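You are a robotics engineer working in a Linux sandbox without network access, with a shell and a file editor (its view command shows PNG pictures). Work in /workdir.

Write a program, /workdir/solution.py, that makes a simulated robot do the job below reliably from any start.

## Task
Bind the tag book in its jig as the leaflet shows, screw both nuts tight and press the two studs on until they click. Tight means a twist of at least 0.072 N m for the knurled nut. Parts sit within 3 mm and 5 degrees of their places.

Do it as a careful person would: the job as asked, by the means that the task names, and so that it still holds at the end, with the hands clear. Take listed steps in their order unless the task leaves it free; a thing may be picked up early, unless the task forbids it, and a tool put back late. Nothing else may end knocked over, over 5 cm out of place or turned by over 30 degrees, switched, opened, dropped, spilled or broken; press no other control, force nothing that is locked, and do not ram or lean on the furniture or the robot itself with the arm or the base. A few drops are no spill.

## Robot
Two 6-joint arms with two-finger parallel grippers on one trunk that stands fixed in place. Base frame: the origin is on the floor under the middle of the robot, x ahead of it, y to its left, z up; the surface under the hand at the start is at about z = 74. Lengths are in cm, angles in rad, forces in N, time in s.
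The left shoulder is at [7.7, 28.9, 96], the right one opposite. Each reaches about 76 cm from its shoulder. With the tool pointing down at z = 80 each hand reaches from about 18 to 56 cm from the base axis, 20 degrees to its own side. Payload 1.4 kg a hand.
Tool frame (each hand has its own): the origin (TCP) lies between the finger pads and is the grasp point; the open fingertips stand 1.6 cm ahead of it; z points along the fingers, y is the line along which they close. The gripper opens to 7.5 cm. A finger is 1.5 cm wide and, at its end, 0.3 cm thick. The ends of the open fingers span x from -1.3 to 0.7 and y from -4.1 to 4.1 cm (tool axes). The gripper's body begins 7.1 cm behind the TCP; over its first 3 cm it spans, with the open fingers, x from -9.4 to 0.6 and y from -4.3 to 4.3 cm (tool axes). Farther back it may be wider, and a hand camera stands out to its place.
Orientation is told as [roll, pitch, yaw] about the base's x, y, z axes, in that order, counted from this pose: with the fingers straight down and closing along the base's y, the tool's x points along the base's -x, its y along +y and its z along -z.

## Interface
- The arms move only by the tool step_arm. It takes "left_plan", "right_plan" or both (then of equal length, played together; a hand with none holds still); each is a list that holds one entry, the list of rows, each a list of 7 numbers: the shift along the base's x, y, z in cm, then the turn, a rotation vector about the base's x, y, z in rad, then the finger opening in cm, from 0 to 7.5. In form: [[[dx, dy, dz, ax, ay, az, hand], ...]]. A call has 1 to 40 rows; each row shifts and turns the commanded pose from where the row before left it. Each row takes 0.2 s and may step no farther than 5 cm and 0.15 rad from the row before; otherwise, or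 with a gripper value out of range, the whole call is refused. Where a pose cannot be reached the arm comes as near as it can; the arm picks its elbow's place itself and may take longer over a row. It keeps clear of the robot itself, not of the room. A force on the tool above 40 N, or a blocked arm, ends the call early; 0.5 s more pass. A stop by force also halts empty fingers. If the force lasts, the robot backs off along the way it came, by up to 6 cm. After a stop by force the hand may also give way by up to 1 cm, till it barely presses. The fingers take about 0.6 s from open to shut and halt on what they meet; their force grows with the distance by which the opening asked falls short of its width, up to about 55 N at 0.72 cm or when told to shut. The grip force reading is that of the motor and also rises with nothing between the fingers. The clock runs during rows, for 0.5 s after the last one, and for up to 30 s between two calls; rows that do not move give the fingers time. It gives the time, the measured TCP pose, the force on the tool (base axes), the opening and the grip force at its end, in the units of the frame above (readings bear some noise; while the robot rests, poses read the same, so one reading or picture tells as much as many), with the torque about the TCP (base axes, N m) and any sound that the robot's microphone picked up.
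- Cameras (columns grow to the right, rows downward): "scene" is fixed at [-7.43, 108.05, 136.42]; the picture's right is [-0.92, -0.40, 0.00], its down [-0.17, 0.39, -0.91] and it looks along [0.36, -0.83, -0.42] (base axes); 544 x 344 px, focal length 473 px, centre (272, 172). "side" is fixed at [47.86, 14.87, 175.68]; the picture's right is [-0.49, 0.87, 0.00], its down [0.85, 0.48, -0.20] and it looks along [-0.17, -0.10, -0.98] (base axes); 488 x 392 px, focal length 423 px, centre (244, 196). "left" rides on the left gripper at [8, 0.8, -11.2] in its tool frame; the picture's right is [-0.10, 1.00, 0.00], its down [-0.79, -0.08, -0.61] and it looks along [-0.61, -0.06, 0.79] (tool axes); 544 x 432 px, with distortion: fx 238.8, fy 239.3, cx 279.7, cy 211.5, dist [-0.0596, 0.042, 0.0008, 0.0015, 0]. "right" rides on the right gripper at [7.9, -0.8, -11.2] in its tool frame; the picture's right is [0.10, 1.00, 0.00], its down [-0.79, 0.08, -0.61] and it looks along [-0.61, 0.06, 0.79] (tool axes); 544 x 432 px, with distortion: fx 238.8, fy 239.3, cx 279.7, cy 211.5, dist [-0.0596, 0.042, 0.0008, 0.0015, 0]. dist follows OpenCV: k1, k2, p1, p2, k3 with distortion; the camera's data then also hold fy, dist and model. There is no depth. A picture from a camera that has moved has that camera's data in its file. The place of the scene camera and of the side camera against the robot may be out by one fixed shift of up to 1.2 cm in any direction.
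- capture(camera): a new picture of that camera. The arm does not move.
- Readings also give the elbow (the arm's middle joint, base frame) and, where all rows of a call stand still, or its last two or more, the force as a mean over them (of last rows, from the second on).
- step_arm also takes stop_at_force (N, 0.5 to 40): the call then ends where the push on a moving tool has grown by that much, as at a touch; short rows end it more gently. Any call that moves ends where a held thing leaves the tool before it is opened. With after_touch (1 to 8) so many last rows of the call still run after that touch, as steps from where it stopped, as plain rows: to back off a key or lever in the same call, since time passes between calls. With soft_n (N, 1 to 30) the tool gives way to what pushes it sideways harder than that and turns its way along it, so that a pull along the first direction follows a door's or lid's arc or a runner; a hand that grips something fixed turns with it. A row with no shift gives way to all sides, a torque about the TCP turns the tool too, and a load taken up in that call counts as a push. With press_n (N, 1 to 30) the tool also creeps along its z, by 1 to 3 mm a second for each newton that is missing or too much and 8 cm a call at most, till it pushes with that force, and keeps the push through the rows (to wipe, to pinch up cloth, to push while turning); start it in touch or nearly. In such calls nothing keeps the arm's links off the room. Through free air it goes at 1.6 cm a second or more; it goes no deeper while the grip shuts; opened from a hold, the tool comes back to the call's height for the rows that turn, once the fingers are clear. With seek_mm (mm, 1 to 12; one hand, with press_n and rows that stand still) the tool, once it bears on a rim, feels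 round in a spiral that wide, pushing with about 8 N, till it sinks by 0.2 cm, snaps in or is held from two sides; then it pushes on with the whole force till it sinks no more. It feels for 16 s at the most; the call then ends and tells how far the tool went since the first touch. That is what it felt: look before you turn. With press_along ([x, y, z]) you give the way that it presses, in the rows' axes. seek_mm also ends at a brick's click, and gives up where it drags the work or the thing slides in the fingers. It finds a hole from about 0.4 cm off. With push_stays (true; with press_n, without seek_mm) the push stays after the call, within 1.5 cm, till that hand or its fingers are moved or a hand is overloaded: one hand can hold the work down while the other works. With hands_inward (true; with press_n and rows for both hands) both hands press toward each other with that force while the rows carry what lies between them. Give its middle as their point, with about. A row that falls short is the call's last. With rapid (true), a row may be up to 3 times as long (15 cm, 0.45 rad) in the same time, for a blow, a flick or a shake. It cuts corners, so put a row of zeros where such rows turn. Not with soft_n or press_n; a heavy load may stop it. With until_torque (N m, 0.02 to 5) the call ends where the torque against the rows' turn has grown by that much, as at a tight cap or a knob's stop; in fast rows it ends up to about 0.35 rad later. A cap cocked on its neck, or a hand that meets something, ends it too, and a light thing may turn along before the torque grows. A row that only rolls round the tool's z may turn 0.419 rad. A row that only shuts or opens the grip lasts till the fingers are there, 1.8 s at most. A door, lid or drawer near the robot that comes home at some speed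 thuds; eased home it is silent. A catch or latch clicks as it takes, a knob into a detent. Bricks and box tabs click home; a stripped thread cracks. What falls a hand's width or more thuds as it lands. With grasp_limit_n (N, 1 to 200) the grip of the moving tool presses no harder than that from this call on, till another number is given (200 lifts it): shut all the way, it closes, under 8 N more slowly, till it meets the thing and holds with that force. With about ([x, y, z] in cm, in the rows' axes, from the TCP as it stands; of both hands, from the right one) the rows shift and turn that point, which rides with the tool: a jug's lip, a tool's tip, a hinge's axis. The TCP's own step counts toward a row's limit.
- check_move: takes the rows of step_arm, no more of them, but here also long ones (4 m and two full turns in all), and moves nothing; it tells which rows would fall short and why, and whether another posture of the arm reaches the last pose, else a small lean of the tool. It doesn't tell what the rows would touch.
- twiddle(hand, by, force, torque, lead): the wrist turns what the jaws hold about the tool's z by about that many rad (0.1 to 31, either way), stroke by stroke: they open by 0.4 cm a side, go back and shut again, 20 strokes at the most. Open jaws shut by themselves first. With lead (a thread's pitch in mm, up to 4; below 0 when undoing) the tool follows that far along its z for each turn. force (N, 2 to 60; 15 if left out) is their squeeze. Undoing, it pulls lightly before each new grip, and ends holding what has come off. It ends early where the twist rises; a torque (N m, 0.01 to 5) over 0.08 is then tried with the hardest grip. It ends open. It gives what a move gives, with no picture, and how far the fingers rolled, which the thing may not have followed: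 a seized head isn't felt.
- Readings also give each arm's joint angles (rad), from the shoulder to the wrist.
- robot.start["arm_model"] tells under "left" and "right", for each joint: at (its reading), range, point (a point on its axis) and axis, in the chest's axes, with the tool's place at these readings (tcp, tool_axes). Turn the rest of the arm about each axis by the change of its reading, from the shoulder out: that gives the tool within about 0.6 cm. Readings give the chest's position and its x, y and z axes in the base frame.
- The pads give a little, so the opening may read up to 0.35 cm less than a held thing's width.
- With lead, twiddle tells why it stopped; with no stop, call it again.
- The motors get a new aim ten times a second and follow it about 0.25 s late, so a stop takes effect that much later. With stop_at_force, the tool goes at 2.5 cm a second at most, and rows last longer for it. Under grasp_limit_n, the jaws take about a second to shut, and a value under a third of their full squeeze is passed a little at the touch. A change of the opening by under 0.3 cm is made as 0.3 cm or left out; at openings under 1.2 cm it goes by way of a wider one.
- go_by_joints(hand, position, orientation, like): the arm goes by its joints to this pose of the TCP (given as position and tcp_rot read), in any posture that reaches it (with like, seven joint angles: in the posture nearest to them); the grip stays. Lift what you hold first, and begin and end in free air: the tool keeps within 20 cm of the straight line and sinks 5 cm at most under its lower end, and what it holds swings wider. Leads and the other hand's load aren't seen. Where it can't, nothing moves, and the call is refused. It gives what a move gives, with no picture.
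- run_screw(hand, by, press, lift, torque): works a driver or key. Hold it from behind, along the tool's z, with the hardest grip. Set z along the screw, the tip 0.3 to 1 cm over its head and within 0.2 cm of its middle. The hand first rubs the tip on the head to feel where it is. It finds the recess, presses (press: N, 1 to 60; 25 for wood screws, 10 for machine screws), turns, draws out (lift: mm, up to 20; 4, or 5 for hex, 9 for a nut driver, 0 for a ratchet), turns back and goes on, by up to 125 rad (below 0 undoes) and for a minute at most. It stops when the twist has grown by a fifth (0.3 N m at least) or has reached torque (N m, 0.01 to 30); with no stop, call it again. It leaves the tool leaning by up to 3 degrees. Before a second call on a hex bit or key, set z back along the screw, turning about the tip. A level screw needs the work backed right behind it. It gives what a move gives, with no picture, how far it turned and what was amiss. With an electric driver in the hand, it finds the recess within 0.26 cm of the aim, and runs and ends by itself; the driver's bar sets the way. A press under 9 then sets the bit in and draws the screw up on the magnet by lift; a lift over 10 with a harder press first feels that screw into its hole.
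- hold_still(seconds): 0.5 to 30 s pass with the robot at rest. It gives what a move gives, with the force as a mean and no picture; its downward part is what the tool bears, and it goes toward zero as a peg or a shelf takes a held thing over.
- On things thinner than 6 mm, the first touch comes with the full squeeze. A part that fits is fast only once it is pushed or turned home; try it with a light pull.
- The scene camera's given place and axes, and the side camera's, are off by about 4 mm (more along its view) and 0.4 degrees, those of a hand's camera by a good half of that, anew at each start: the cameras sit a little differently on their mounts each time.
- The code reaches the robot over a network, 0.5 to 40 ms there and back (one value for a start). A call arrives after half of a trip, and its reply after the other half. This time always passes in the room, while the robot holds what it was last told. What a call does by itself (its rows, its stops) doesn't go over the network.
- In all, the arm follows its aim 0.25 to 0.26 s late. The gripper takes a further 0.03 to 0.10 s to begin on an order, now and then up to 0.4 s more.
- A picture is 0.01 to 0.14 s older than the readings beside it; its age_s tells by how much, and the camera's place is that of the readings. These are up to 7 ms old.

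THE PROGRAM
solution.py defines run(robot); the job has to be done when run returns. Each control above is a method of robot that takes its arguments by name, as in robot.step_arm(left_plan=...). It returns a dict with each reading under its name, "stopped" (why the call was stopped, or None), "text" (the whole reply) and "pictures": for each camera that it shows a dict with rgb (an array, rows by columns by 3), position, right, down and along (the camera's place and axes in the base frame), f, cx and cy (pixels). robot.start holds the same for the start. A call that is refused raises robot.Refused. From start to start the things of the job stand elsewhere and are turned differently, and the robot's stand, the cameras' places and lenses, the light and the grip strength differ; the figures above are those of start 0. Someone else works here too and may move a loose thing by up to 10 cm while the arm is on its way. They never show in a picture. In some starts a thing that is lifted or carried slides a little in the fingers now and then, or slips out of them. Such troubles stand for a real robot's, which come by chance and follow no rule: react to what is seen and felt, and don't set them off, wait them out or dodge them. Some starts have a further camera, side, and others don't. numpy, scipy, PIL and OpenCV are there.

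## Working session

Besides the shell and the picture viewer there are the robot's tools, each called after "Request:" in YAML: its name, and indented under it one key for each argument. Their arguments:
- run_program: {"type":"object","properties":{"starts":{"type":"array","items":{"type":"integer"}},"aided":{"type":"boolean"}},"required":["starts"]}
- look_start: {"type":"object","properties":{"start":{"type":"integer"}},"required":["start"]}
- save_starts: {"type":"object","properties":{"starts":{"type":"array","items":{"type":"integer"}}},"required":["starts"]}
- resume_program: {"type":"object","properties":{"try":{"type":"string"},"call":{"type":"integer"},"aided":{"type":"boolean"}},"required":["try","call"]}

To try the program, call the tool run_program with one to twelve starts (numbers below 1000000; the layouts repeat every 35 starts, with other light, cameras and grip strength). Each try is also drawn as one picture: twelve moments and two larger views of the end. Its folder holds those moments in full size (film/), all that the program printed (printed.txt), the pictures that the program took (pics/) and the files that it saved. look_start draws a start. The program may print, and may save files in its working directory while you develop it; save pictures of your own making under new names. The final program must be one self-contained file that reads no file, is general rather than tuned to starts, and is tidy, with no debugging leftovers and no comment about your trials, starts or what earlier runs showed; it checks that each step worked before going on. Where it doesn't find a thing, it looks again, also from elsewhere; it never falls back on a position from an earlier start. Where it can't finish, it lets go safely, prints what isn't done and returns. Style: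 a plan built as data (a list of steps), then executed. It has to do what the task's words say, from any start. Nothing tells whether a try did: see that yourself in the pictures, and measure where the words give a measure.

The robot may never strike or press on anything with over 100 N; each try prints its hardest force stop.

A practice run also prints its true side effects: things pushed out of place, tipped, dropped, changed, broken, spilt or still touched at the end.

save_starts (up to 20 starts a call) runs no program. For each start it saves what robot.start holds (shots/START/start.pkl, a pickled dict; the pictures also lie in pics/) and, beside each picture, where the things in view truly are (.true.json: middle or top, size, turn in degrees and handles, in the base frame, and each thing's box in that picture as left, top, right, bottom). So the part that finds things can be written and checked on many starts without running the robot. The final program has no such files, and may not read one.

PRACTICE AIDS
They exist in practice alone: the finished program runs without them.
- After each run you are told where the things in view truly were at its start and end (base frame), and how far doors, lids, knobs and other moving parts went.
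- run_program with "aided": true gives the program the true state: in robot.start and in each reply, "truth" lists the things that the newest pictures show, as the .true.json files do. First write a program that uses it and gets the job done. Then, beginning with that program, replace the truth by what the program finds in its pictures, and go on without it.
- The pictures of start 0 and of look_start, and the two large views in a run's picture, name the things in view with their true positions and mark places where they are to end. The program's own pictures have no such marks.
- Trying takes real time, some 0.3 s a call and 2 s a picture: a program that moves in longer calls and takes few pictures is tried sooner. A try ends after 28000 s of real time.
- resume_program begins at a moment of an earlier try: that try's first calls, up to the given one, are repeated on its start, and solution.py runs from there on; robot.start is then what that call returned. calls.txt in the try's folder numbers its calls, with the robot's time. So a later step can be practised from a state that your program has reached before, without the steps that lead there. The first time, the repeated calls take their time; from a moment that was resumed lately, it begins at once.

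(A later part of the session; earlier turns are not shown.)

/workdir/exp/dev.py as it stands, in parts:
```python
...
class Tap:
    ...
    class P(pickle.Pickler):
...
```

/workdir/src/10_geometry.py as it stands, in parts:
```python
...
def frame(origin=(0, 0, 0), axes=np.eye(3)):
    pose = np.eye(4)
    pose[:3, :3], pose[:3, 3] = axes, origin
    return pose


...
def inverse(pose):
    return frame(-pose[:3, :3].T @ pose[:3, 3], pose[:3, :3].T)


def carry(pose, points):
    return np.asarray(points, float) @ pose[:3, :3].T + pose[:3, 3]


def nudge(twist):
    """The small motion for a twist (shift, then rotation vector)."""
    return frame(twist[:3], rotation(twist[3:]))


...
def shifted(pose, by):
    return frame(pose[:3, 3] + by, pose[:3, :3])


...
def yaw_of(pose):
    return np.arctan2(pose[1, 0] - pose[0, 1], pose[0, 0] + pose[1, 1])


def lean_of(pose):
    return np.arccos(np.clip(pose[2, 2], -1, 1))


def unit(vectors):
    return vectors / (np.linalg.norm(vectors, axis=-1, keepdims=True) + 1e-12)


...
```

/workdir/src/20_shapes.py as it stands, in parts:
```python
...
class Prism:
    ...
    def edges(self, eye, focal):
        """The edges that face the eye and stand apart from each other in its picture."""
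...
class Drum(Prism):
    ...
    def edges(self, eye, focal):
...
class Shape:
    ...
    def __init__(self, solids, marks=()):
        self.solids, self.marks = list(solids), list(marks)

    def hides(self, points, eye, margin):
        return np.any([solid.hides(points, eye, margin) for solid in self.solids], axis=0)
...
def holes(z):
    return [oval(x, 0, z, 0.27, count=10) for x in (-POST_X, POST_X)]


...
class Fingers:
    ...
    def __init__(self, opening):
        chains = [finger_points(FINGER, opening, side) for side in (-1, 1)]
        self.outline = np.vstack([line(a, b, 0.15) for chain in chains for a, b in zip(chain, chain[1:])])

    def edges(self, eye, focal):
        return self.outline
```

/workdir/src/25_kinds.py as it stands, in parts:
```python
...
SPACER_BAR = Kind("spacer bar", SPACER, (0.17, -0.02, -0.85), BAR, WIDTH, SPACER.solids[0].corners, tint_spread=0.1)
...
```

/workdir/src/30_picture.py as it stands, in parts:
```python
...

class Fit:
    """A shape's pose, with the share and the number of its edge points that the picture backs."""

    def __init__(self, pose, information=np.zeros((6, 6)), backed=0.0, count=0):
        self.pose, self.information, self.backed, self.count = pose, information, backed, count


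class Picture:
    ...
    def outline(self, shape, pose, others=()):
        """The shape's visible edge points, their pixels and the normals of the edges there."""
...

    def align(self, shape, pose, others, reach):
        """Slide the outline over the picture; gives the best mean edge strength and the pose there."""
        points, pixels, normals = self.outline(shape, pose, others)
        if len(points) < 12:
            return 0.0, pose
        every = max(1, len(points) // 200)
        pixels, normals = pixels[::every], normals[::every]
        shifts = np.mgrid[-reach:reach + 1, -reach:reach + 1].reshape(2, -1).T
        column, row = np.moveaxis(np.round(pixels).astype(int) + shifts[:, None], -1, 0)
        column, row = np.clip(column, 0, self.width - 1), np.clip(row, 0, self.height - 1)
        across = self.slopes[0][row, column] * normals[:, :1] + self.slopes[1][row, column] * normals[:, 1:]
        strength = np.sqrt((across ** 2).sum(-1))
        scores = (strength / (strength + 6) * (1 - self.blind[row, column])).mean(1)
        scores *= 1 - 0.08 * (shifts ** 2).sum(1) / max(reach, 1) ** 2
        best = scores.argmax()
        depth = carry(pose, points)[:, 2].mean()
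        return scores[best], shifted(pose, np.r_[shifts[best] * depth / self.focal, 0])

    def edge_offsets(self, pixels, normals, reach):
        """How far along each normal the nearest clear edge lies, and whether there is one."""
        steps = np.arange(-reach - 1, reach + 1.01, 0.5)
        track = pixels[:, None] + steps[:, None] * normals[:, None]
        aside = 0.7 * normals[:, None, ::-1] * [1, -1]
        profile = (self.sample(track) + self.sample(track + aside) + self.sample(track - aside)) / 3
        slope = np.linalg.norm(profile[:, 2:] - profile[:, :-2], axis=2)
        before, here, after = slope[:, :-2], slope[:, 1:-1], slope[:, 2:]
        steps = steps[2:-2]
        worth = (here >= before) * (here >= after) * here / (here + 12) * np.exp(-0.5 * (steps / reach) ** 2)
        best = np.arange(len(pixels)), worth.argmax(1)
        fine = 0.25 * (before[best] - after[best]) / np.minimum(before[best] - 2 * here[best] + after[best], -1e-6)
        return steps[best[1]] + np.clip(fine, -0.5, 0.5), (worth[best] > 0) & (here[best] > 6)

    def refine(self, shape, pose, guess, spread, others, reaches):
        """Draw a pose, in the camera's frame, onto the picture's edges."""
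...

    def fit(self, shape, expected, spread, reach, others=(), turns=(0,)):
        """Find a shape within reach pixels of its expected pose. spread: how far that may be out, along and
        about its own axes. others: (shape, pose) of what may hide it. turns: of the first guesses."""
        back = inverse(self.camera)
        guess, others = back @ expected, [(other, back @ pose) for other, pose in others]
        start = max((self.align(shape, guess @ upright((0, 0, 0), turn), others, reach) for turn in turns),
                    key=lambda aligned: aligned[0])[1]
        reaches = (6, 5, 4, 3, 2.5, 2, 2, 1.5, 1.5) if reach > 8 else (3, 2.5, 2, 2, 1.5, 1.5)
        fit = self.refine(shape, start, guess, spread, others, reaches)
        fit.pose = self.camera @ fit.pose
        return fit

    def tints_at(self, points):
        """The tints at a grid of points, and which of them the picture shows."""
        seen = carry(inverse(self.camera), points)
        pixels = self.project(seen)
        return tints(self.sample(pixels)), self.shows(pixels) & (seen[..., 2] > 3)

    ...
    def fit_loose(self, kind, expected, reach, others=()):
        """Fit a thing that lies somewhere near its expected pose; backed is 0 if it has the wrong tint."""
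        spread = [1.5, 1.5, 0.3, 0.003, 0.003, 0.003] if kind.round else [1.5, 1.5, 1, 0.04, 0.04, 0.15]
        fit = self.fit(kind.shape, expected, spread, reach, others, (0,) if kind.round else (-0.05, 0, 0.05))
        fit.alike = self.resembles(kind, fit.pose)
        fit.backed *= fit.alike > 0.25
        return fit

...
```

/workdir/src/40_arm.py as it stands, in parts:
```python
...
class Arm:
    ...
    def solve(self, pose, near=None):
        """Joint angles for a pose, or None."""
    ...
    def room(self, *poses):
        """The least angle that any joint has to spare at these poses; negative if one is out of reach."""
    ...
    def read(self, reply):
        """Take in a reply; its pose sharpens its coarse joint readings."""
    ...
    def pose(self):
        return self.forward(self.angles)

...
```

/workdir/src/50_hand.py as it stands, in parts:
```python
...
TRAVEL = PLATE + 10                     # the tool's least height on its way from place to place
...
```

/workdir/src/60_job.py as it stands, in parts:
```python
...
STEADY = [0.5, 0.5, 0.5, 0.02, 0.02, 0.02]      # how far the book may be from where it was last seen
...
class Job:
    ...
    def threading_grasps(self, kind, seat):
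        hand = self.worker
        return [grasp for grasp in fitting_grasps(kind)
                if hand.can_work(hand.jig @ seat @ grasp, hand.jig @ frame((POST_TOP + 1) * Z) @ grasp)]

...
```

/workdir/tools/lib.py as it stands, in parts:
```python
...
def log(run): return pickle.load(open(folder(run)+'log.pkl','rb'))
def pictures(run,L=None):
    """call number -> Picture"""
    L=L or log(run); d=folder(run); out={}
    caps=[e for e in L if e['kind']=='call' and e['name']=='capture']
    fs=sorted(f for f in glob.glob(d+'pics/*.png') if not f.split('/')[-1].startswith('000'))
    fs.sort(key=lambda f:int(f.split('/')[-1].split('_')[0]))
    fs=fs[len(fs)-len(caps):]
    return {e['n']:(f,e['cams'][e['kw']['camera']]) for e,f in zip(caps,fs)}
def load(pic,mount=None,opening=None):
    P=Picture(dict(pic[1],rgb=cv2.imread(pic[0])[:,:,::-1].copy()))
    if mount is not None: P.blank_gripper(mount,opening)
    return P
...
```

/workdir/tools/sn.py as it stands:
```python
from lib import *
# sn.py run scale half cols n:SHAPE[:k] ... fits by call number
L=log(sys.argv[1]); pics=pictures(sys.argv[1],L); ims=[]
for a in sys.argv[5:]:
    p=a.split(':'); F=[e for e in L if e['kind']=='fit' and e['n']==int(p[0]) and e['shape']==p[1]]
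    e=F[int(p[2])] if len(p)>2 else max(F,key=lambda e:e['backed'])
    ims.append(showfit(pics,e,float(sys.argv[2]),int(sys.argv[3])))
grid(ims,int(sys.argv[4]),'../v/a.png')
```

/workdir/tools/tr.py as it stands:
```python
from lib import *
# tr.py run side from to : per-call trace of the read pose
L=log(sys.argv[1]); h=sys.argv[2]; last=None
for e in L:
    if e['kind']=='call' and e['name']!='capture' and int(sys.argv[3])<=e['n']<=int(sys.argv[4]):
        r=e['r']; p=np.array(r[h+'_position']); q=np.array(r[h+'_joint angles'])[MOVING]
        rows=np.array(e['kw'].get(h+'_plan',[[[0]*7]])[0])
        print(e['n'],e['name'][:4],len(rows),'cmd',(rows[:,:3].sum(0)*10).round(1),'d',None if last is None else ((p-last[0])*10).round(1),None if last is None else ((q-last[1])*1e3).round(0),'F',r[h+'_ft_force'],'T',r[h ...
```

```bash
cd /workdir/tools && cat >> lib.py <<'E'
import io
def state(run,index):
    L=log(run); blob=[e for e in L if e['kind']=='step' and e['index']==index][0]['state']
    class U(pickle.Unpickler):
        def persistent_load(s,i): return None if i=='robot' else globals()[i]
    def build(o):
        if isinstance(o,dict) and 'cls' in o:
            x=object.__new__(globals()[o['cls']]); x.__dict__.update({k:build(v) for k,v in o.items() if k!='cls'}); return x
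        return type(o)(map(build,o)) if isinstance(o,(list,tuple)) else o
    return build(U(io.BytesIO(blob)).load())
E
cat > d1.py <<'E'
from lib import *
j=state('023:2',2); h=j.worker
for s in j.loose: print(s.kind.name,round(s.backed,2),(h.home@s.pose)[:3,3].round(1),round(np.degrees(yaw_of(h.home@s.pose))),round(lean_of(s.pose),3))
print(h.limits,h.points,h.axes,h.zero,h.rest,sep='\n')
j=state('023:16',7); h=j.worker
seat=frame(3.7*Z); g=j.threading_grasps(SPACER_BAR,seat); print(len(g))
for x in g:
    v=h.jig@seat@x; v=shifted(v,(TRAVEL-v[2,3])*Z); print(h.solve(v),h.room(v))
print(h.angles,h.pose)
for r in '0 2 3 16 18 19 32'.split(): print(r,(state('023:'+r,2).worker.lead.T*1e3).round().tolist())
E
python3 d1.py; python3 ev.py 023:16 420 480;python3 tr.py 023:16 left 455 468; python3 sn.py 023:6 3 130 2 17:JIG 19:JIG 21:JIG 23:JIG
```

```text
spacer bar 0.96 [ 56.5 -34.4  74.2] -1 0.002
cream page 0.94 [ 48.9 -16.9  75.3] -6 0.009
nut 0.59 [59.3 -3.  74.5] 0 0.0
cream page 0.5 [ 62.6 -10.8  74.7] -89 0.02
front cover 0.95 [ 58.  -17.8  75.2] -6 0.01
nut 0.8 [ 63.7 -20.7  74.4] 0 0.0
jewel stud 0.58 [ 63.5 -27.2  74.4] 0 0.0
spacer bar 1.0 [47.8 36.5 74.3] 6 0.001
spacer bar 0.98 [56.9 37.1 74.3] 0 0.009
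pink page 0.98 [57.3 31.2 75.3] 4 0.012
pink page 0.51 [62.7 48.8 75.6] 139 0.008
rose stud 0.77 [63.9 29.8 74.6] 0 0.0
spacer bar 0.6 [58.6  6.3 74.5] 0 0.007
cream page 0.5 [69.8 48.5 75.4] -13 0.014
cream page 0.47 [69.6 21.9 76. ] 178 0.012
gold page 0.91 [48.1 30.5 75.1] 4 0.012
nut 0.95 [63.6 23.2 74.5] 0 0.0
[[-2.583 -1.536  0.035 -1.536  0.035 -2.059]
 [ 3.019  2.059  3.054  1.536  3.107  2.059]]
[[  5.998  30.002  91.9  ]
 [  7.678  28.913  95.99 ]
 [ 14.8    24.276 120.98 ]
 [ 35.956  10.544 120.83 ]
 [ 39.277   8.386 113.43 ]
 [ 35.946  10.514 109.9  ]]
[[ 0.     0.    -1.   ]
 [ 0.545  0.839  0.   ]
 [ 0.545  0.839  0.   ]
 [ 0.545  0.839  0.   ]
 [ 0.839 -0.545  0.001]
 [ 0.004  0.008  1.   ]]
[0.576 0.328 1.489 1.324 1.562 0.564]
[[-1.     0.012 -0.004 31.486]
 [ 0.012  1.    -0.008 10.463]
 [ 0.004 -0.008 -1.    96.82 ]
 [ 0.     0.     0.     1.   ]]
6
[ 0.667  1.11   0.622  1.186  1.293 -0.888] 0.23490315834756878
[ 0.643  1.005  0.834  1.028  1.219 -0.895] 0.3923860557725146
[ 0.618  0.932  0.988  0.898  1.144 -0.898] 0.5226797574683725
[ 0.594  0.876  1.115  0.778  1.067 -0.897] 0.6422749204025034
[ 0.569  0.831  1.224  0.663  0.989 -0.89 ] 0.7577899826719254
[ 0.544  0.797  1.323  0.547  0.911 -0.878] 0.790351213694793
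[ 0.652  1.096  0.685  1.074  1.238 -0.89 ] [[ 0.023  1.     0.014 48.279]
 [ 0.906 -0.015 -0.422 -5.066]
 [-0.422  0.023 -0.906 84.782]
 [ 0.     0.     0.     1.   ]]
0 [[-2.0, 1.0, -13.0, 2.0, -1.0, 1.0], [5.0, 23.0, 11.0, 9.0, 11.0, 8.0]]
2 [[0.0, 2.0, -19.0, 6.0, 14.0, -2.0], [5.0, 26.0, 7.0, 7.0, 11.0, 9.0]]
3 [[1.0, 9.0, 29.0, -12.0, -1.0, 1.0], [5.0, 28.0, 13.0, 11.0, 12.0, 9.0]]
16 [[-2.0, -6.0, -21.0, 11.0, -1.0, 1.0], [5.0, 22.0, 11.0, 9.0, 11.0, 7.0]]
18 [[1.0, -9.0, 12.0, -9.0, -1.0, 2.0], [5.0, 24.0, 11.0, 11.0, 12.0, 10.0]]
19 [[-5.0, -6.0, -10.0, 9.0, -4.0, -1.0], [6.0, 23.0, 14.0, 8.0, 10.0, 9.0]]
32 [[2.0, -14.0, 8.0, -5.0, 1.0, 1.0], [5.0, 23.0, 12.0, 9.0, 10.0, 8.0]]
  420 PECK gold page False calls 9 rubs 4 [-3.6  2.3  0.4 11.  21.3  1.3]
  422 check_load PAGE 0.77/129  [47.06, -4.32, 80.98] [0, 0, 0, 1, 0, 1]
  422 line_up JIG 0.91/186  [47.28, -4.44, 75.05] [1, -1, 1, 1, 0, -1]
  436 PECK gold page True calls 14 rubs 3 [-0.1  1.7 -4.5 26.8  7.1 -0.4]
  455 PECK gold page True calls 19 rubs 8 [-0.4  0.7 -3.7 -2.8 57.5  3.8]
  460 inspect JIG 0.90/268  [47.24, -4.46, 74.98] [0, 0, -1, -2, 5, -2]
  460 inspect PAGE 0.88/178  [47.3, -4.44, 78.48] [1, 0, 1, -4, 0, 0]
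  460 inspect PAGE 0.89/181  [47.3, -4.43, 78.49] [1, 0, -2, -4, 0, 0]
  460 inspect PAGE 0.61/124  [47.29, -4.57, 78.57] [1, -1, -4, -1, -25, 0]
  460 CONFIRM gold page [ 0.7  0.   1.  -4.   0.2 -0.1] [0.9, 0.88]
== 460 thread the fourth spacer bar
  463 fit_loose spacer bar 0.59/13 0.06 [47.3, -4.66, 74.7] [0, -8, 3, 0, 4, 58]
  463 trouble {'wall': '1798337120.791552', 'cpu': '18.279962068', 'text': 'the left arm cannot reach [47. -4. 85.]'}
  467 trouble {'wall': '1798337123.3242176', 'cpu': '18.303294448', 'text': 'the left arm cannot reach [47. -4. 85.]'}
  471 trouble {'wall': '1798337125.7892852', 'cpu': '18.324033416', 'text': 'the left arm cannot reach [47. -4. 85.]'}
  475 trouble {'wall': '1798337128.2250226', 'cpu': '18.344258223', 'text': 'the left arm cannot reach [48. -4. 85.]'}
  479 trouble {'wall': '1798337130.7012157', 'cpu': '18.36343779', 'text': 'the left arm cannot reach [48. -4. 85.]'}
== 479 end
455 step 9 cmd [-0.   0.2 -0.3] d None None F [-4.4, 3.5, 2.4] T [0.1, -0.06, 0.05] 5.5  
456 step 4 cmd [  5.9 -10.2  19.3] d [-0.7 -1.  -7.6] [  10.  -58.  145. -123.   28.    0.] F [11.1, -6.1, -0.1] T [-0.03, 0.14, -0.06] 5.5  
457 step 1 cmd [-0.3  3.3 -8.2] d [ 0.2  0.4 -0.5] [ 0.  2. -3.  2.  0.  2.] F [-2.8, 2.2, -0.7] T [0.03, -0.08, -0.07] 5.5  
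458 step 4 cmd [0. 0. 0.] d [ 2.4 -4.2  1.4] [  0.   2.  -4. -14. -11.   0.] F [-4.7, 3.4, -1.1] T [0.12, 0.05, 0.01] 6.99  
459 step 5 cmd [ 0.5 -0.4 43. ] d [ 7.1 -5.  43.9] [   0.   -6. -160.  135.    0.   -2.] F [0.2, 0.6, -1.5] T [0.0, -0.11, -0.06] 6.99  
461 step 5 cmd [-10.6  13.8  -0. ] d [-10.4  10.1  16.9] [   4.   20. -114.  165.   14.  -80.] F [-6.3, 5.3, -0.2] T [-0.1, -0.02, 0.03] 7.5  
462 step 10 cmd [  4.7  11.  -81.7] d [  3.2   5.4 -77. ] [  -5.   89.  124. -164.   20.   -7.] F [-0.2, -1.2, 2.6] T [-0.03, 0.11, 0.08] 7.5  
464 step 1 cmd [ 1.8 -7.3 15.7] d [-1.1 -0.4 -0.2] [ 1.  1. -2.  4. -2.  0.] F [-9.5, 6.0, -0.3] T [-0.06, -0.04, 0.02] 7.5  
465 step 3 cmd [0. 0. 0.] d [ 1.  -0.7  2.1] [ 0.  2. -8.  5.  0.  0.] F [-8.7, 6.4, 0.7] T [0.01, -0.04, -0.03] 7.5  
466 step 1 cmd [-0.2 -1.   1.9] d [-0.3 -0.3  0.1] [0. 0. 0. 0. 0. 0.] F [-7.3, 6.2, 0.6] T [-0.05, -0.02, 0.03] 7.5  
467 step 4 cmd [0. 0. 0.] d [ 0.1 -0.1  0.1] [ 0.  0. -2.  0.  0.  0.] F [-8.0, 6.5, -1.9] T [-0.06, -0.03, 0.0] 7.5  
468 step 1 cmd [-0.2 -0.4  0.2] d [0. 0. 0.] [0. 0. 0. 0. 0. 0.] F [-7.5, 5.6, -1.5] T [-0.04, -0.02, -0.01] 7.5  
```

View /workdir/v/a.png

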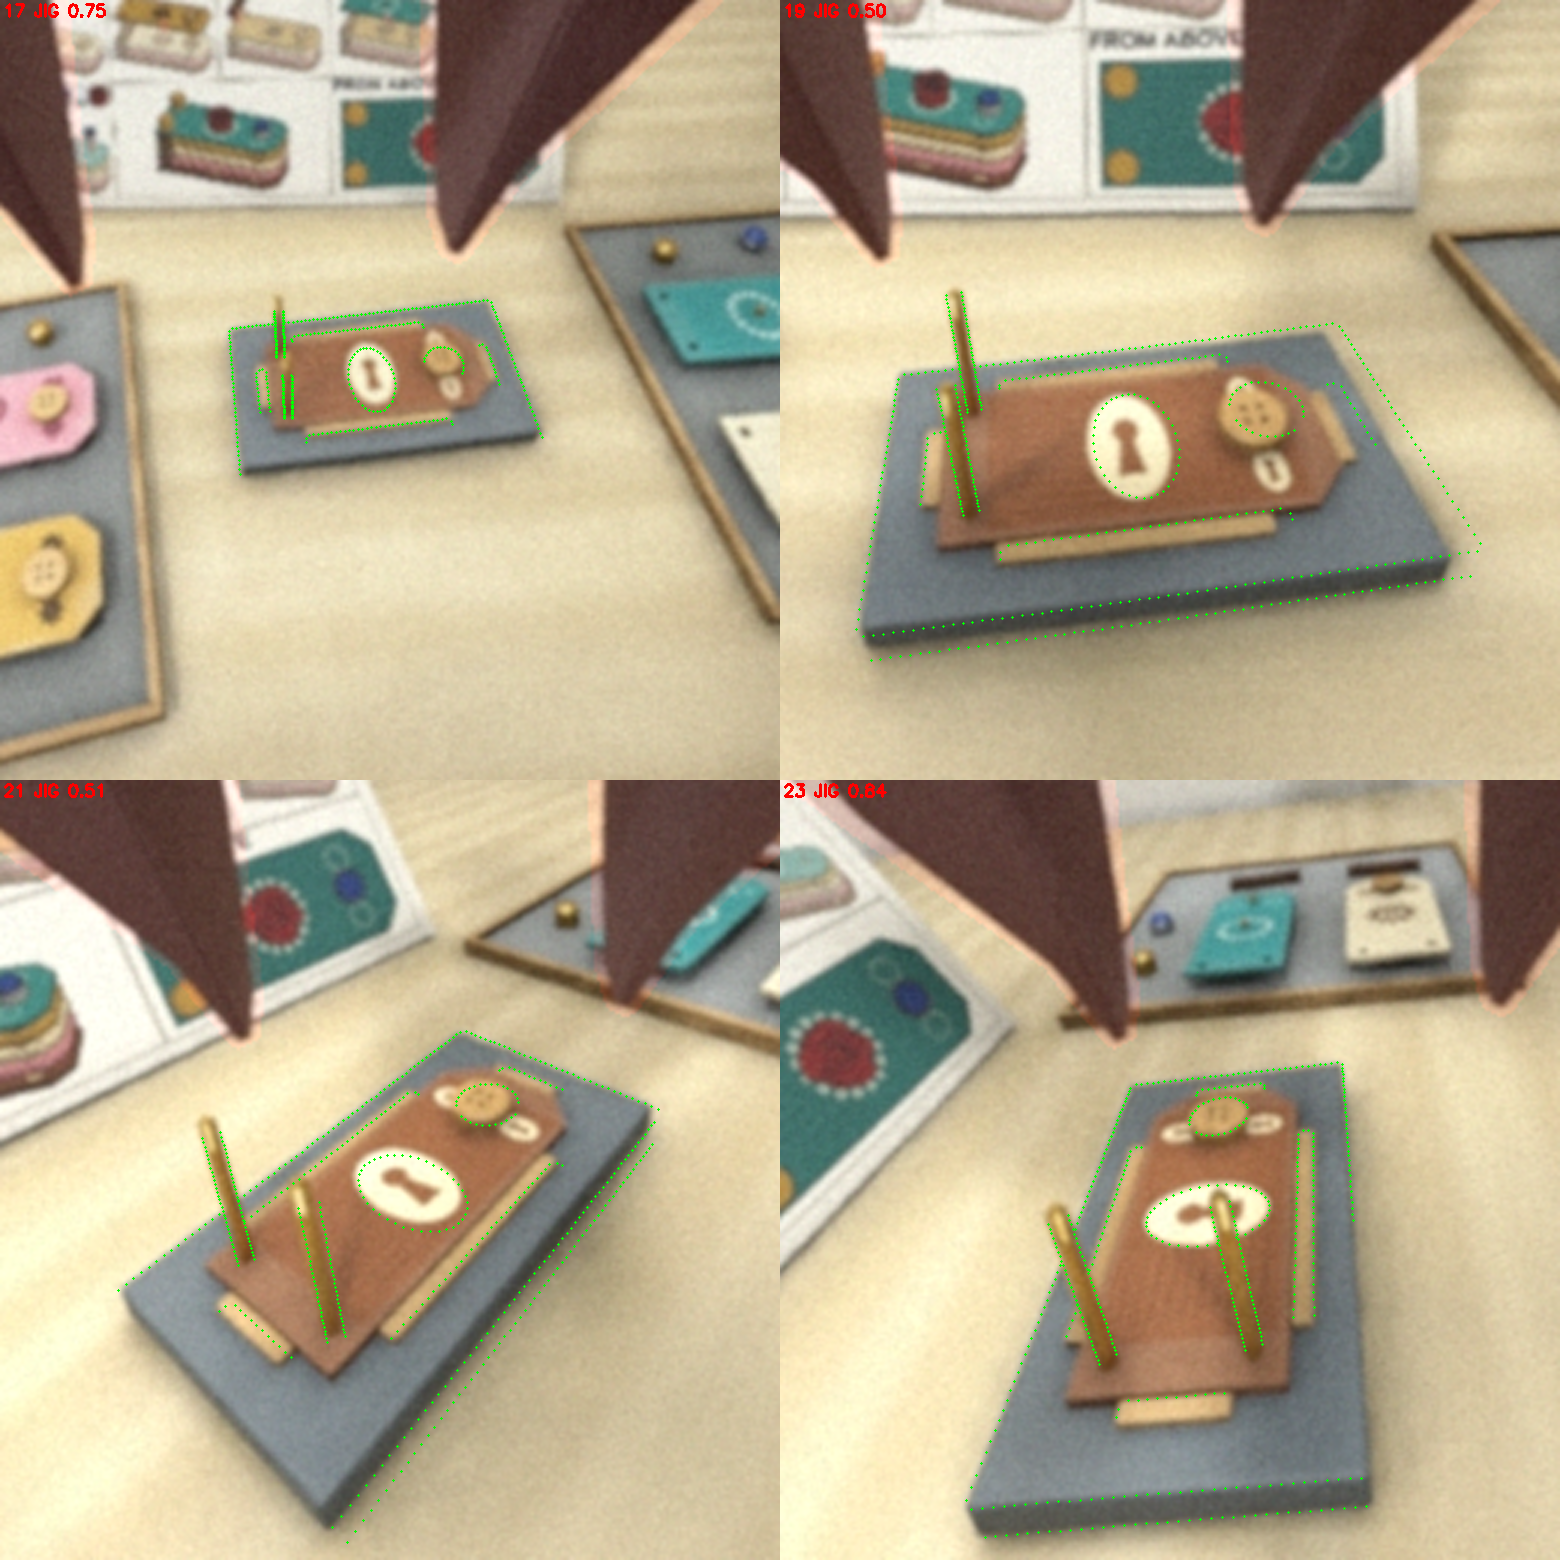

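```bash
cd /workdir/tools && python3 tr.py 023:18 left 366 376; python3 ev.py 023:18 362 400; cat > d2.py <<'E'
from lib import *
L=log('023:18')
for e in L:
    if e['kind']=='call' and 364<=e['n']<=390:
        T=[(t['centre'],t['yaw'],t['size']) for t in e['r'].get('truth',[]) if 'teal' in t['name']]
        if T or e['r'].get('stopped'): print(e['n'],T,e['r'].get('stopped'),e['r'].get('heard'),e['r'].get('left_position'))
for r in '0 19 18'.split():
    L=log('023:'+r); T={}
    for e in L:
        if e['kind']=='call':
            for t in e['r'].get('truth',[]):
                if 'page' in t['name'] or 'cover' in t['name']: T[t['name']]=(t['centre'],t['size'],t['yaw'])
    print(r,{k:v for k,v in T.items() if 'tray' not in k})
E
python3 d2.py; cat ../runs/023_start18/*.txt | tail -5 | cut -c1-300; ls ../runs/023_start18
```

```text
366 step 3 cmd [10.6 -6.1 31.5] d None None F [-1.0, 0.6, -3.4] T [-0.07, -0.07, -0.06] 7.51  
367 step 6 cmd [ 2.4 -7.4  3.7] d [ 1.1 -1.7  1.7] [ 0.  0. -5.  0. -4.  0.] F [-0.8, 0.8, -3.6] T [0.12, 0.0, 0.01] 7.51  
368 step 6 cmd [ 0.9 -0.8  0.5] d [ 0.4 -0.6  0.4] [ 0. -2. -2. -2. -1.  0.] F [-1.3, 1.8, -3.3] T [0.1, -0.03, 0.09] 7.51  
369 step 10 cmd [-14.7  14.9 -35.8] d [-1.7  2.  -6.6] [-2. 16.  2. -1.  0.  0.] F [-2.4, 2.8, 4.0] T [0.09, -0.05, 0.03] 7.51  
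371 step 5 cmd [0 0 0] d [ 0.3 -0.4  0. ] [ 2.  0.  0. -4.  0.  0.] F [-3.1, 3.0, 2.9] T [0.01, -0.05, 0.0] 5.48  
372 step 8 cmd [  7.4  -6.3 126.7] d [-0.3  1.5 98.5] [  -2. -190. -107.  295.    0.   -3.] F [0.3, -1.0, -0.6] T [-0.01, -0.02, 0.01] 0.0 stopped in row 8 (left hand): the held thing left the tool; the commanded pose is now the measured one 
373 step 1 cmd [ 0.7 -2.   2.1] d [-0.2 -0.2  0. ] [ 0.  0.  0.  0. -2.  0.] F [-2.2, 1.1, -1.9] T [0.02, -0.03, 0.0] 0.0  
374 step 3 cmd [0 0 0] d [ 0.1 -0.1  0. ] [0. 0. 0. 0. 0. 0.] F [-2.0, 1.0, -1.3] T [0.01, -0.04, -0.02] 0.0  
375 step 1 cmd [-0.1 -0.3  0. ] d [0.  0.  0.1] [0. 0. 0. 0. 0. 0.] F [-3.5, 1.8, -1.1] T [0.01, -0.08, -0.02] 0.0  
376 step 4 cmd [0. 0. 0.] d [ 0.1 -0.1  0.1] [0. 0. 0. 0. 0. 0.] F [-3.2, 2.0, -0.9] T [0.02, -0.03, 0.02] 6.99  
  365 take_hold COVER 0.86/269  [39.98, -5.47, 73.86] [0, 0, 0, -1, -1, 1]
  370 take_hold COVER 0.84/263  [39.97, -5.44, 73.87] [0, 0, 0, 1, 0, 0]
  372 STOP stopped in row 8 (left hand): the held thing left the tool; the commanded pose is now the measured one None
  372 trouble {'wall': '1798336510.9200137', 'cpu': '17.642859827', 'text': 'the left arm stopped: stopped in row 8 (left hand): the held thing left the tool; the commanded pose is now the measured one'}
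  382 inspect JIG 0.99/198  [52.07, -4.07, 75.06] [1, 0, 0, -2, -2, -1]
  382 inspect COVER 0.37/116  [51.95, -4.18, 79.33] [-1, -1, -2, 5, 4, -5]
  382 inspect COVER 0.24/77  [52.11, -4.08, 79.74] [1, 0, -1, -18, 12, -8]
  382 inspect COVER 0.19/59  [51.98, -4.02, 80.12] [0, 0, 0, 13, 0, 15]
  382 inspect COVER 0.19/60  [51.99, -4.07, 80.5] [0, 0, 0, 4, 11, -10]
  382 inspect COVER 0.20/62  [52.09, -4.07, 80.81] [1, 0, 0, -12, 20, -18]
  382 CONFIRM front cover [-527.4   39.6 -745.7    5.4    9.     9.3] [0.99, 0.0]
  399 fit_loose front cover 0.90/283 0.52 [39.84, -4.26, 73.89] [1, 1, 1, 3, -7, 2]
364 [([40.0, -10.3, 74.4], -90.0, [12.4, 5.6, 0.9])] None None [39.88, -5.1, 75.96]
365 [([40.0, -10.3, 74.4], -90.0, [12.4, 5.6, 0.9])] None None None
366 [([40.0, -10.3, 74.4], -90.0, [12.4, 5.6, 0.9])] None None [39.88, -5.01, 76.41]
367 [([40.0, -10.3, 74.4], -90.0, [12.4, 5.6, 0.9])] None None [39.99, -5.18, 76.58]
368 [([40.0, -10.3, 74.4], -90.0, [12.4, 5.6, 0.9])] None None [40.03, -5.24, 76.62]
369 [([40.0, -10.3, 74.4], -90.0, [12.4, 5.6, 0.9])] None None [39.86, -5.04, 75.96]
370 [([40.0, -10.3, 74.4], -90.0, [12.4, 5.6, 0.9])] None None None
371 [([40.1, -10.3, 74.5], -90.0, [12.4, 5.6, 0.9])] None None [39.89, -5.08, 75.96]
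372 [([40.5, -9.0, 74.4], -83.0, [12.4, 5.6, 0.9])] stopped in row 8 (left hand): the held thing left the tool; the commanded pose is now the measured one None [39.86, -4.93, 85.81]
373 [([40.5, -9.0, 74.4], -83.0, [12.4, 5.6, 0.9])] None None [39.84, -4.95, 85.81]
374 [([40.5, -9.0, 74.4], -83.0, [12.4, 5.6, 0.9])] None None [39.85, -4.96, 85.81]
375 [([40.5, -9.0, 74.4], -83.0, [12.4, 5.6, 0.9])] None None [39.85, -4.96, 85.82]
376 [([40.5, -9.0, 74.4], -83.0, [12.4, 5.6, 0.9])] None None [39.86, -4.97, 85.83]
377 [([40.5, -9.0, 74.4], -83.0, [12.4, 5.6, 0.9])] None None [39.86, -4.98, 85.84]
378 [([40.5, -9.0, 74.4], -83.0, [12.4, 5.6, 0.9])] None None [39.87, -4.98, 85.84]
379 [([40.5, -9.0, 74.4], -83.0, [12.4, 5.6, 0.9])] None None [39.89, -5.01, 85.84]
380 [([40.5, -9.0, 74.4], -83.0, [12.4, 5.6, 0.9])] None None [39.9, -5.01, 85.85]
381 [([40.5, -9.0, 74.4], -83.0, [12.4, 5.6, 0.9])] None None [52.01, -3.71, 86.1]
382 [([40.5, -9.0, 74.4], -83.0, [12.4, 5.6, 0.9])] None None None
383 [([40.5, -9.0, 74.4], -83.0, [12.4, 5.6, 0.9])] None None [27.84, 41.76, 95.43]
384 [([40.5, -9.0, 74.4], -83.0, [12.4, 5.6, 0.9])] None None [27.82, 41.76, 95.43]
385 [([40.5, -9.0, 74.4], -83.0, [12.4, 5.6, 0.9])] None None None
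386 [([40.5, -9.0, 74.4], -83.0, [12.4, 5.6, 0.9])] None None [27.76, 41.77, 95.42]
387 [([40.5, -9.0, 74.4], -83.0, [12.4, 5.6, 0.9])] None None None
388 [([40.5, -9.0, 74.4], -83.0, [12.4, 5.6, 0.9])] None None [27.72, 41.77, 95.41]
389 [([40.5, -9.0, 74.4], -83.0, [12.4, 5.6, 0.9])] None None [35.02, -3.7, 95.83]
390 [([40.5, -9.0, 74.4], -83.0, [12.4, 5.6, 0.9])] None None None
0 {'pink page': ([47.0, 6.0, 77.1], [12.4, 5.6, 1.1], -90.0), 'cream page': ([47.2, 6.0, 78.2], [12.4, 5.6, 1.1], -88.0), 'gold page': ([47.1, 6.0, 79.3], [12.4, 5.6, 1.1], -90.0), 'teal front cover': ([47.2, 6.0, 80.4], [12.4, 5.6, 0.9], -88.0), 'back cover': ([47.0, 6.0, 78.2], [12.4, 5.6, 5.7], -90.0)}
19 {'pink page': ([52.1, 10.9, 77.1], [12.4, 5.6, 1.1], -89.0), 'cream page': ([52.1, 10.9, 78.2], [12.4, 5.6, 1.1], -89.0), 'gold page': ([43.3, 31.5, 76.0], [12.4, 5.6, 1.1], -79.0), 'teal front cover': ([52.9, -10.5, 75.9], [12.4, 5.6, 0.9], -93.0), 'back cover': ([52.0, 11.0, 78.2], [12.4, 5.6, 5.7], -90.0)}
18 {'pink page': ([52.0, -9.0, 77.1], [12.4, 5.6, 1.1], -90.0), 'cream page': ([52.0, -9.0, 78.2], [12.4, 5.6, 1.1], -90.0), 'gold page': ([52.0, -9.0, 79.3], [12.4, 5.6, 1.1], -90.0), 'teal front cover': ([52.1, -9.0, 80.3], [12.4, 5.6, 0.9], -89.0), 'back cover': ([52.0, -9.0, 78.2], [12.4, 5.6, 5.7], -90.0)}
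While trying to screw the far nut tight: the nut lies out of reach
While trying to screw the far nut tight: the nut lies out of reach
While trying to screw the far nut tight: the nut lies out of reach
done 597
1527 s
calls.txt
film
film.png
log.pkl
pics
printed.txt
solution.py
```

```bash
cd /workdir && cp -r src old/src023 && python3 - <<'E'
import re
p='src/30_picture.py'; s=open(p).read()
a=s.index('    def align('); b=s.index('    def edge_offsets(')
s=s[:a]+'''    def align(self, shape, pose, others, reach):
        """Slide the outline over the picture; gives the pose at which it lies on the strongest edges."""
        points, pixels, normals = self.outline(shape, pose, others)
        if len(points) < 12:
            return pose
        every = max(1, len(points) // 150)
        pixels, normals = pixels[::every], normals[::every]
        shifts = np.mgrid[-reach:reach + 1, -reach:reach + 1].reshape(2, -1).T
        column, row = np.moveaxis(np.round(pixels).astype(int) + shifts[:, None], -1, 0)
        column, row = np.clip(column, 0, self.width - 1), np.clip(row, 0, self.height - 1)
        across = self.slopes[0][row, column] * normals[:, :1] + self.slopes[1][row, column] * normals[:, 1:]
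        strength = np.sqrt((across ** 2).sum(-1))
        scores = (strength / (strength + 6) * (1 - self.blind[row, column])).mean(1)
        scores *= 1 - 0.08 * (shifts ** 2).sum(1) / reach ** 2
        depth = carry(pose, points)[:, 2].mean()
        return shifted(pose, np.r_[shifts[scores.argmax()] * depth / self.focal, 0])

'''+s[b:]
a=s.index('    def fit(self'); b=s.index('    def tints_at(')
s=s[:a]+'''    def fit(self, shape, expected, spread, reach, others=(), tries=8):
        """Find a shape within reach pixels of its expected pose, from up to so many first guesses.
        spread: how far the pose may be out, along and about its own axes. others: (shape, pose) of what may hide it."""
        back = inverse(self.camera)
        guess, others = back @ expected, [(other, back @ pose) for other, pose in others]
        best, dice = Fit(guess), np.random.default_rng(1)
        for count in range(tries):
            if count == 0:
                start, reaches = self.align(shape, guess, others, reach), WIDE if reach > 8 else NARROW
            elif count == 1:
                start, reaches = guess, NARROW
            elif count % 2:
                aside = np.r_[2.5 * unit(dice.normal(size=2)) * carry(best.pose, shape.middle)[2] / self.focal, 0]
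                start, reaches = shifted(best.pose, aside), NARROW
            else:
                start = varied(best.pose if count % 4 else guess, shape.middle, dice.normal(size=6) * spread * 0.6)
                start, reaches = self.align(shape, start, others, min(reach, 5) if count % 4 else reach), WIDE[2:]
            fit = self.refine(shape, start, guess, spread, others, reaches)
            best = fit if fit.backed > best.backed + 0.02 else best
            if best.backed > 0.93:
                break
        best.pose = self.camera @ best.pose
        return best

'''+s[b:]
s=s.replace('''

class Fit:''','''WIDE, NARROW = (6, 5, 4, 3, 2.5, 2, 1.5, 1.5), (2.5, 2, 2, 1.5, 1.5)       # px searched for edges, round by round


def varied(pose, middle, twist):
    """A pose in the camera's frame, turned about its middle and moved along the line of sight to that."""
    moved = pose @ frame(middle) @ nudge(twist) @ frame(-middle)
    sight, there = unit(carry(pose, middle)), carry(moved, middle)
    return shifted(moved, sight * (sight @ there) - there)


class Fit:''',1)
s=s.replace("fit = self.fit(kind.shape, expected, spread, reach, others, (0,) if kind.round else (-0.05, 0, 0.05))","fit = self.fit(kind.shape, expected, spread, reach, others)")
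open(p,'w').write(s)
p='src/20_shapes.py'; s=open(p).read()
s=s.replace('''        self.solids, self.marks = list(solids), list(marks)
''','''        self.solids, self.marks = list(solids), list(marks)
        self.middle = solids[0].rim[:, :3].mean(0)
''')
s=s.replace('''zip(chain, chain[1:])])
''','''zip(chain, chain[1:])])
        self.middle = np.zeros(3)
''')
s=s.replace("0.27, count=10)","0.27, count=12)")
open(p,'w').write(s)
E
cd tools; cat > m1.py <<'E'
from lib import *
import time,collections
PAR={'calibrate':([2,2,2,.08,.08,.08],24),'check_load':([.2,.25,.25,.08,.02,.02],6),'line_up':(STEADY,8),'fit_loose':([1.5,1.5,1,.04,.04,.15],16),'take_hold':([.3,.3,.3,.01,.01,.03],8)}
R=collections.defaultdict(list); rng=np.random.default_rng(0)
for r in sys.argv[1:]:
    L=log(r); pics=pictures(r,L); done=set()
    for e in L:
        if e['kind']!='fit' or e['by'][-1] not in PAR or 'search' in e['by'] or e['shape'] in('NUT','ROSE','JEWEL') or e['backed']<.45: continue
        by=e['by'][-1]; key=(e['n'],by)
        if key in done or (by!='calibrate' and rng.random()>.22 and not (by=='check_load' and e['n'] in(262,126))): continue
        done.add(key); P=load(pics[e['n']],e['mount'],e['opening']); S=globals()[e['shape']]; oth=[(globals()[a],b) for a,b in e['others']]; sp,re=PAR[by]
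        ref=P.fit(S,e['pose'],sp,re,oth,16); row=[e['backed']]
        for t in (1,2,4,8,12): t0=time.process_time(); row.append(P.fit(S,e['guess'],sp,re,oth,t).backed); dt=time.process_time()-t0
        g=ref.pose@frame(S.middle)@nudge(rng.normal(size=6)*np.minimum(sp,[.8,.8,.8,1,1,1])*.6)@frame(-S.middle)
        for t in (1,2,4,8,12): row.append(P.fit(S,g,sp,re,oth,t).backed)
        best=max(row+[ref.backed]); R[by].append(np.r_[np.array(row)<best-.08,dt,best])
        if row[4]<best-.08 or row[0]<best-.08: print(r,e['n'],by,e['shape'],np.round(row,2),round(best,2))
for k,v in R.items(): print(k,len(v),np.mean(v,0).round(2))
E
time python3 m1.py 023:6 023:16 023:19 023:18
```

```text
023:6 19 calibrate JIG [0.5  0.54 0.54 0.54 0.87 0.87 0.88 0.88 0.88 0.88 0.88] 0.88
023:6 21 calibrate JIG [0.51 0.54 0.54 0.54 0.85 0.85 0.84 0.84 0.84 0.84 0.84] 0.85
023:6 23 calibrate JIG [0.84 0.48 0.48 0.48 0.48 0.83 0.83 0.83 0.83 0.83 0.83] 0.86
023:16 262 check_load PAGE [0.63 0.57 0.64 0.64 0.84 0.84 0.84 0.84 0.84 0.84 0.84] 0.84
023:16 273 check_load PAGE [0.76 0.75 0.75 0.95 0.95 0.95 0.94 0.94 0.94 0.94 0.94] 0.95
023:16 338 check_load PAGE [0.78 0.77 0.77 0.96 0.96 0.96 0.97 0.97 0.97 0.97 0.97] 0.97
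023:16 340 check_load PAGE [0.76 0.75 0.75 0.92 0.92 0.92 0.76 0.76 0.93 0.93 0.93] 0.93
023:16 388 check_load PAGE [0.76 0.76 0.76 0.91 0.91 0.91 0.64 0.64 0.91 0.91 0.91] 0.92
023:16 463 fit_loose SPACER [0.59 0.63 0.63 0.69 0.69 0.69 0.   0.   0.   0.   0.  ] 0.82
023:18 271 fit_loose PAGE [0.56 0.57 0.7  0.92 0.92 0.92 0.3  0.3  0.46 0.62 0.62] 0.92
calibrate 24 [0.08 0.17 0.17 0.12 0.04 0.   0.25 0.25 0.21 0.08 0.04 0.18 0.92]
take_hold 7 [0.   0.   0.   0.   0.   0.   0.14 0.14 0.14 0.14 0.   0.1  0.9 ]
fit_loose 15 [0.13 0.13 0.13 0.07 0.07 0.07 0.53 0.47 0.33 0.33 0.2  0.07 0.92]
line_up 10 [0.   0.   0.   0.   0.   0.   0.5  0.5  0.1  0.1  0.1  0.16 0.88]
check_load 16 [0.31 0.31 0.31 0.06 0.   0.   0.19 0.19 0.   0.   0.   0.06 0.85]
real	0m56.818s
user	0m56.364s
sys	0m0.596s
```

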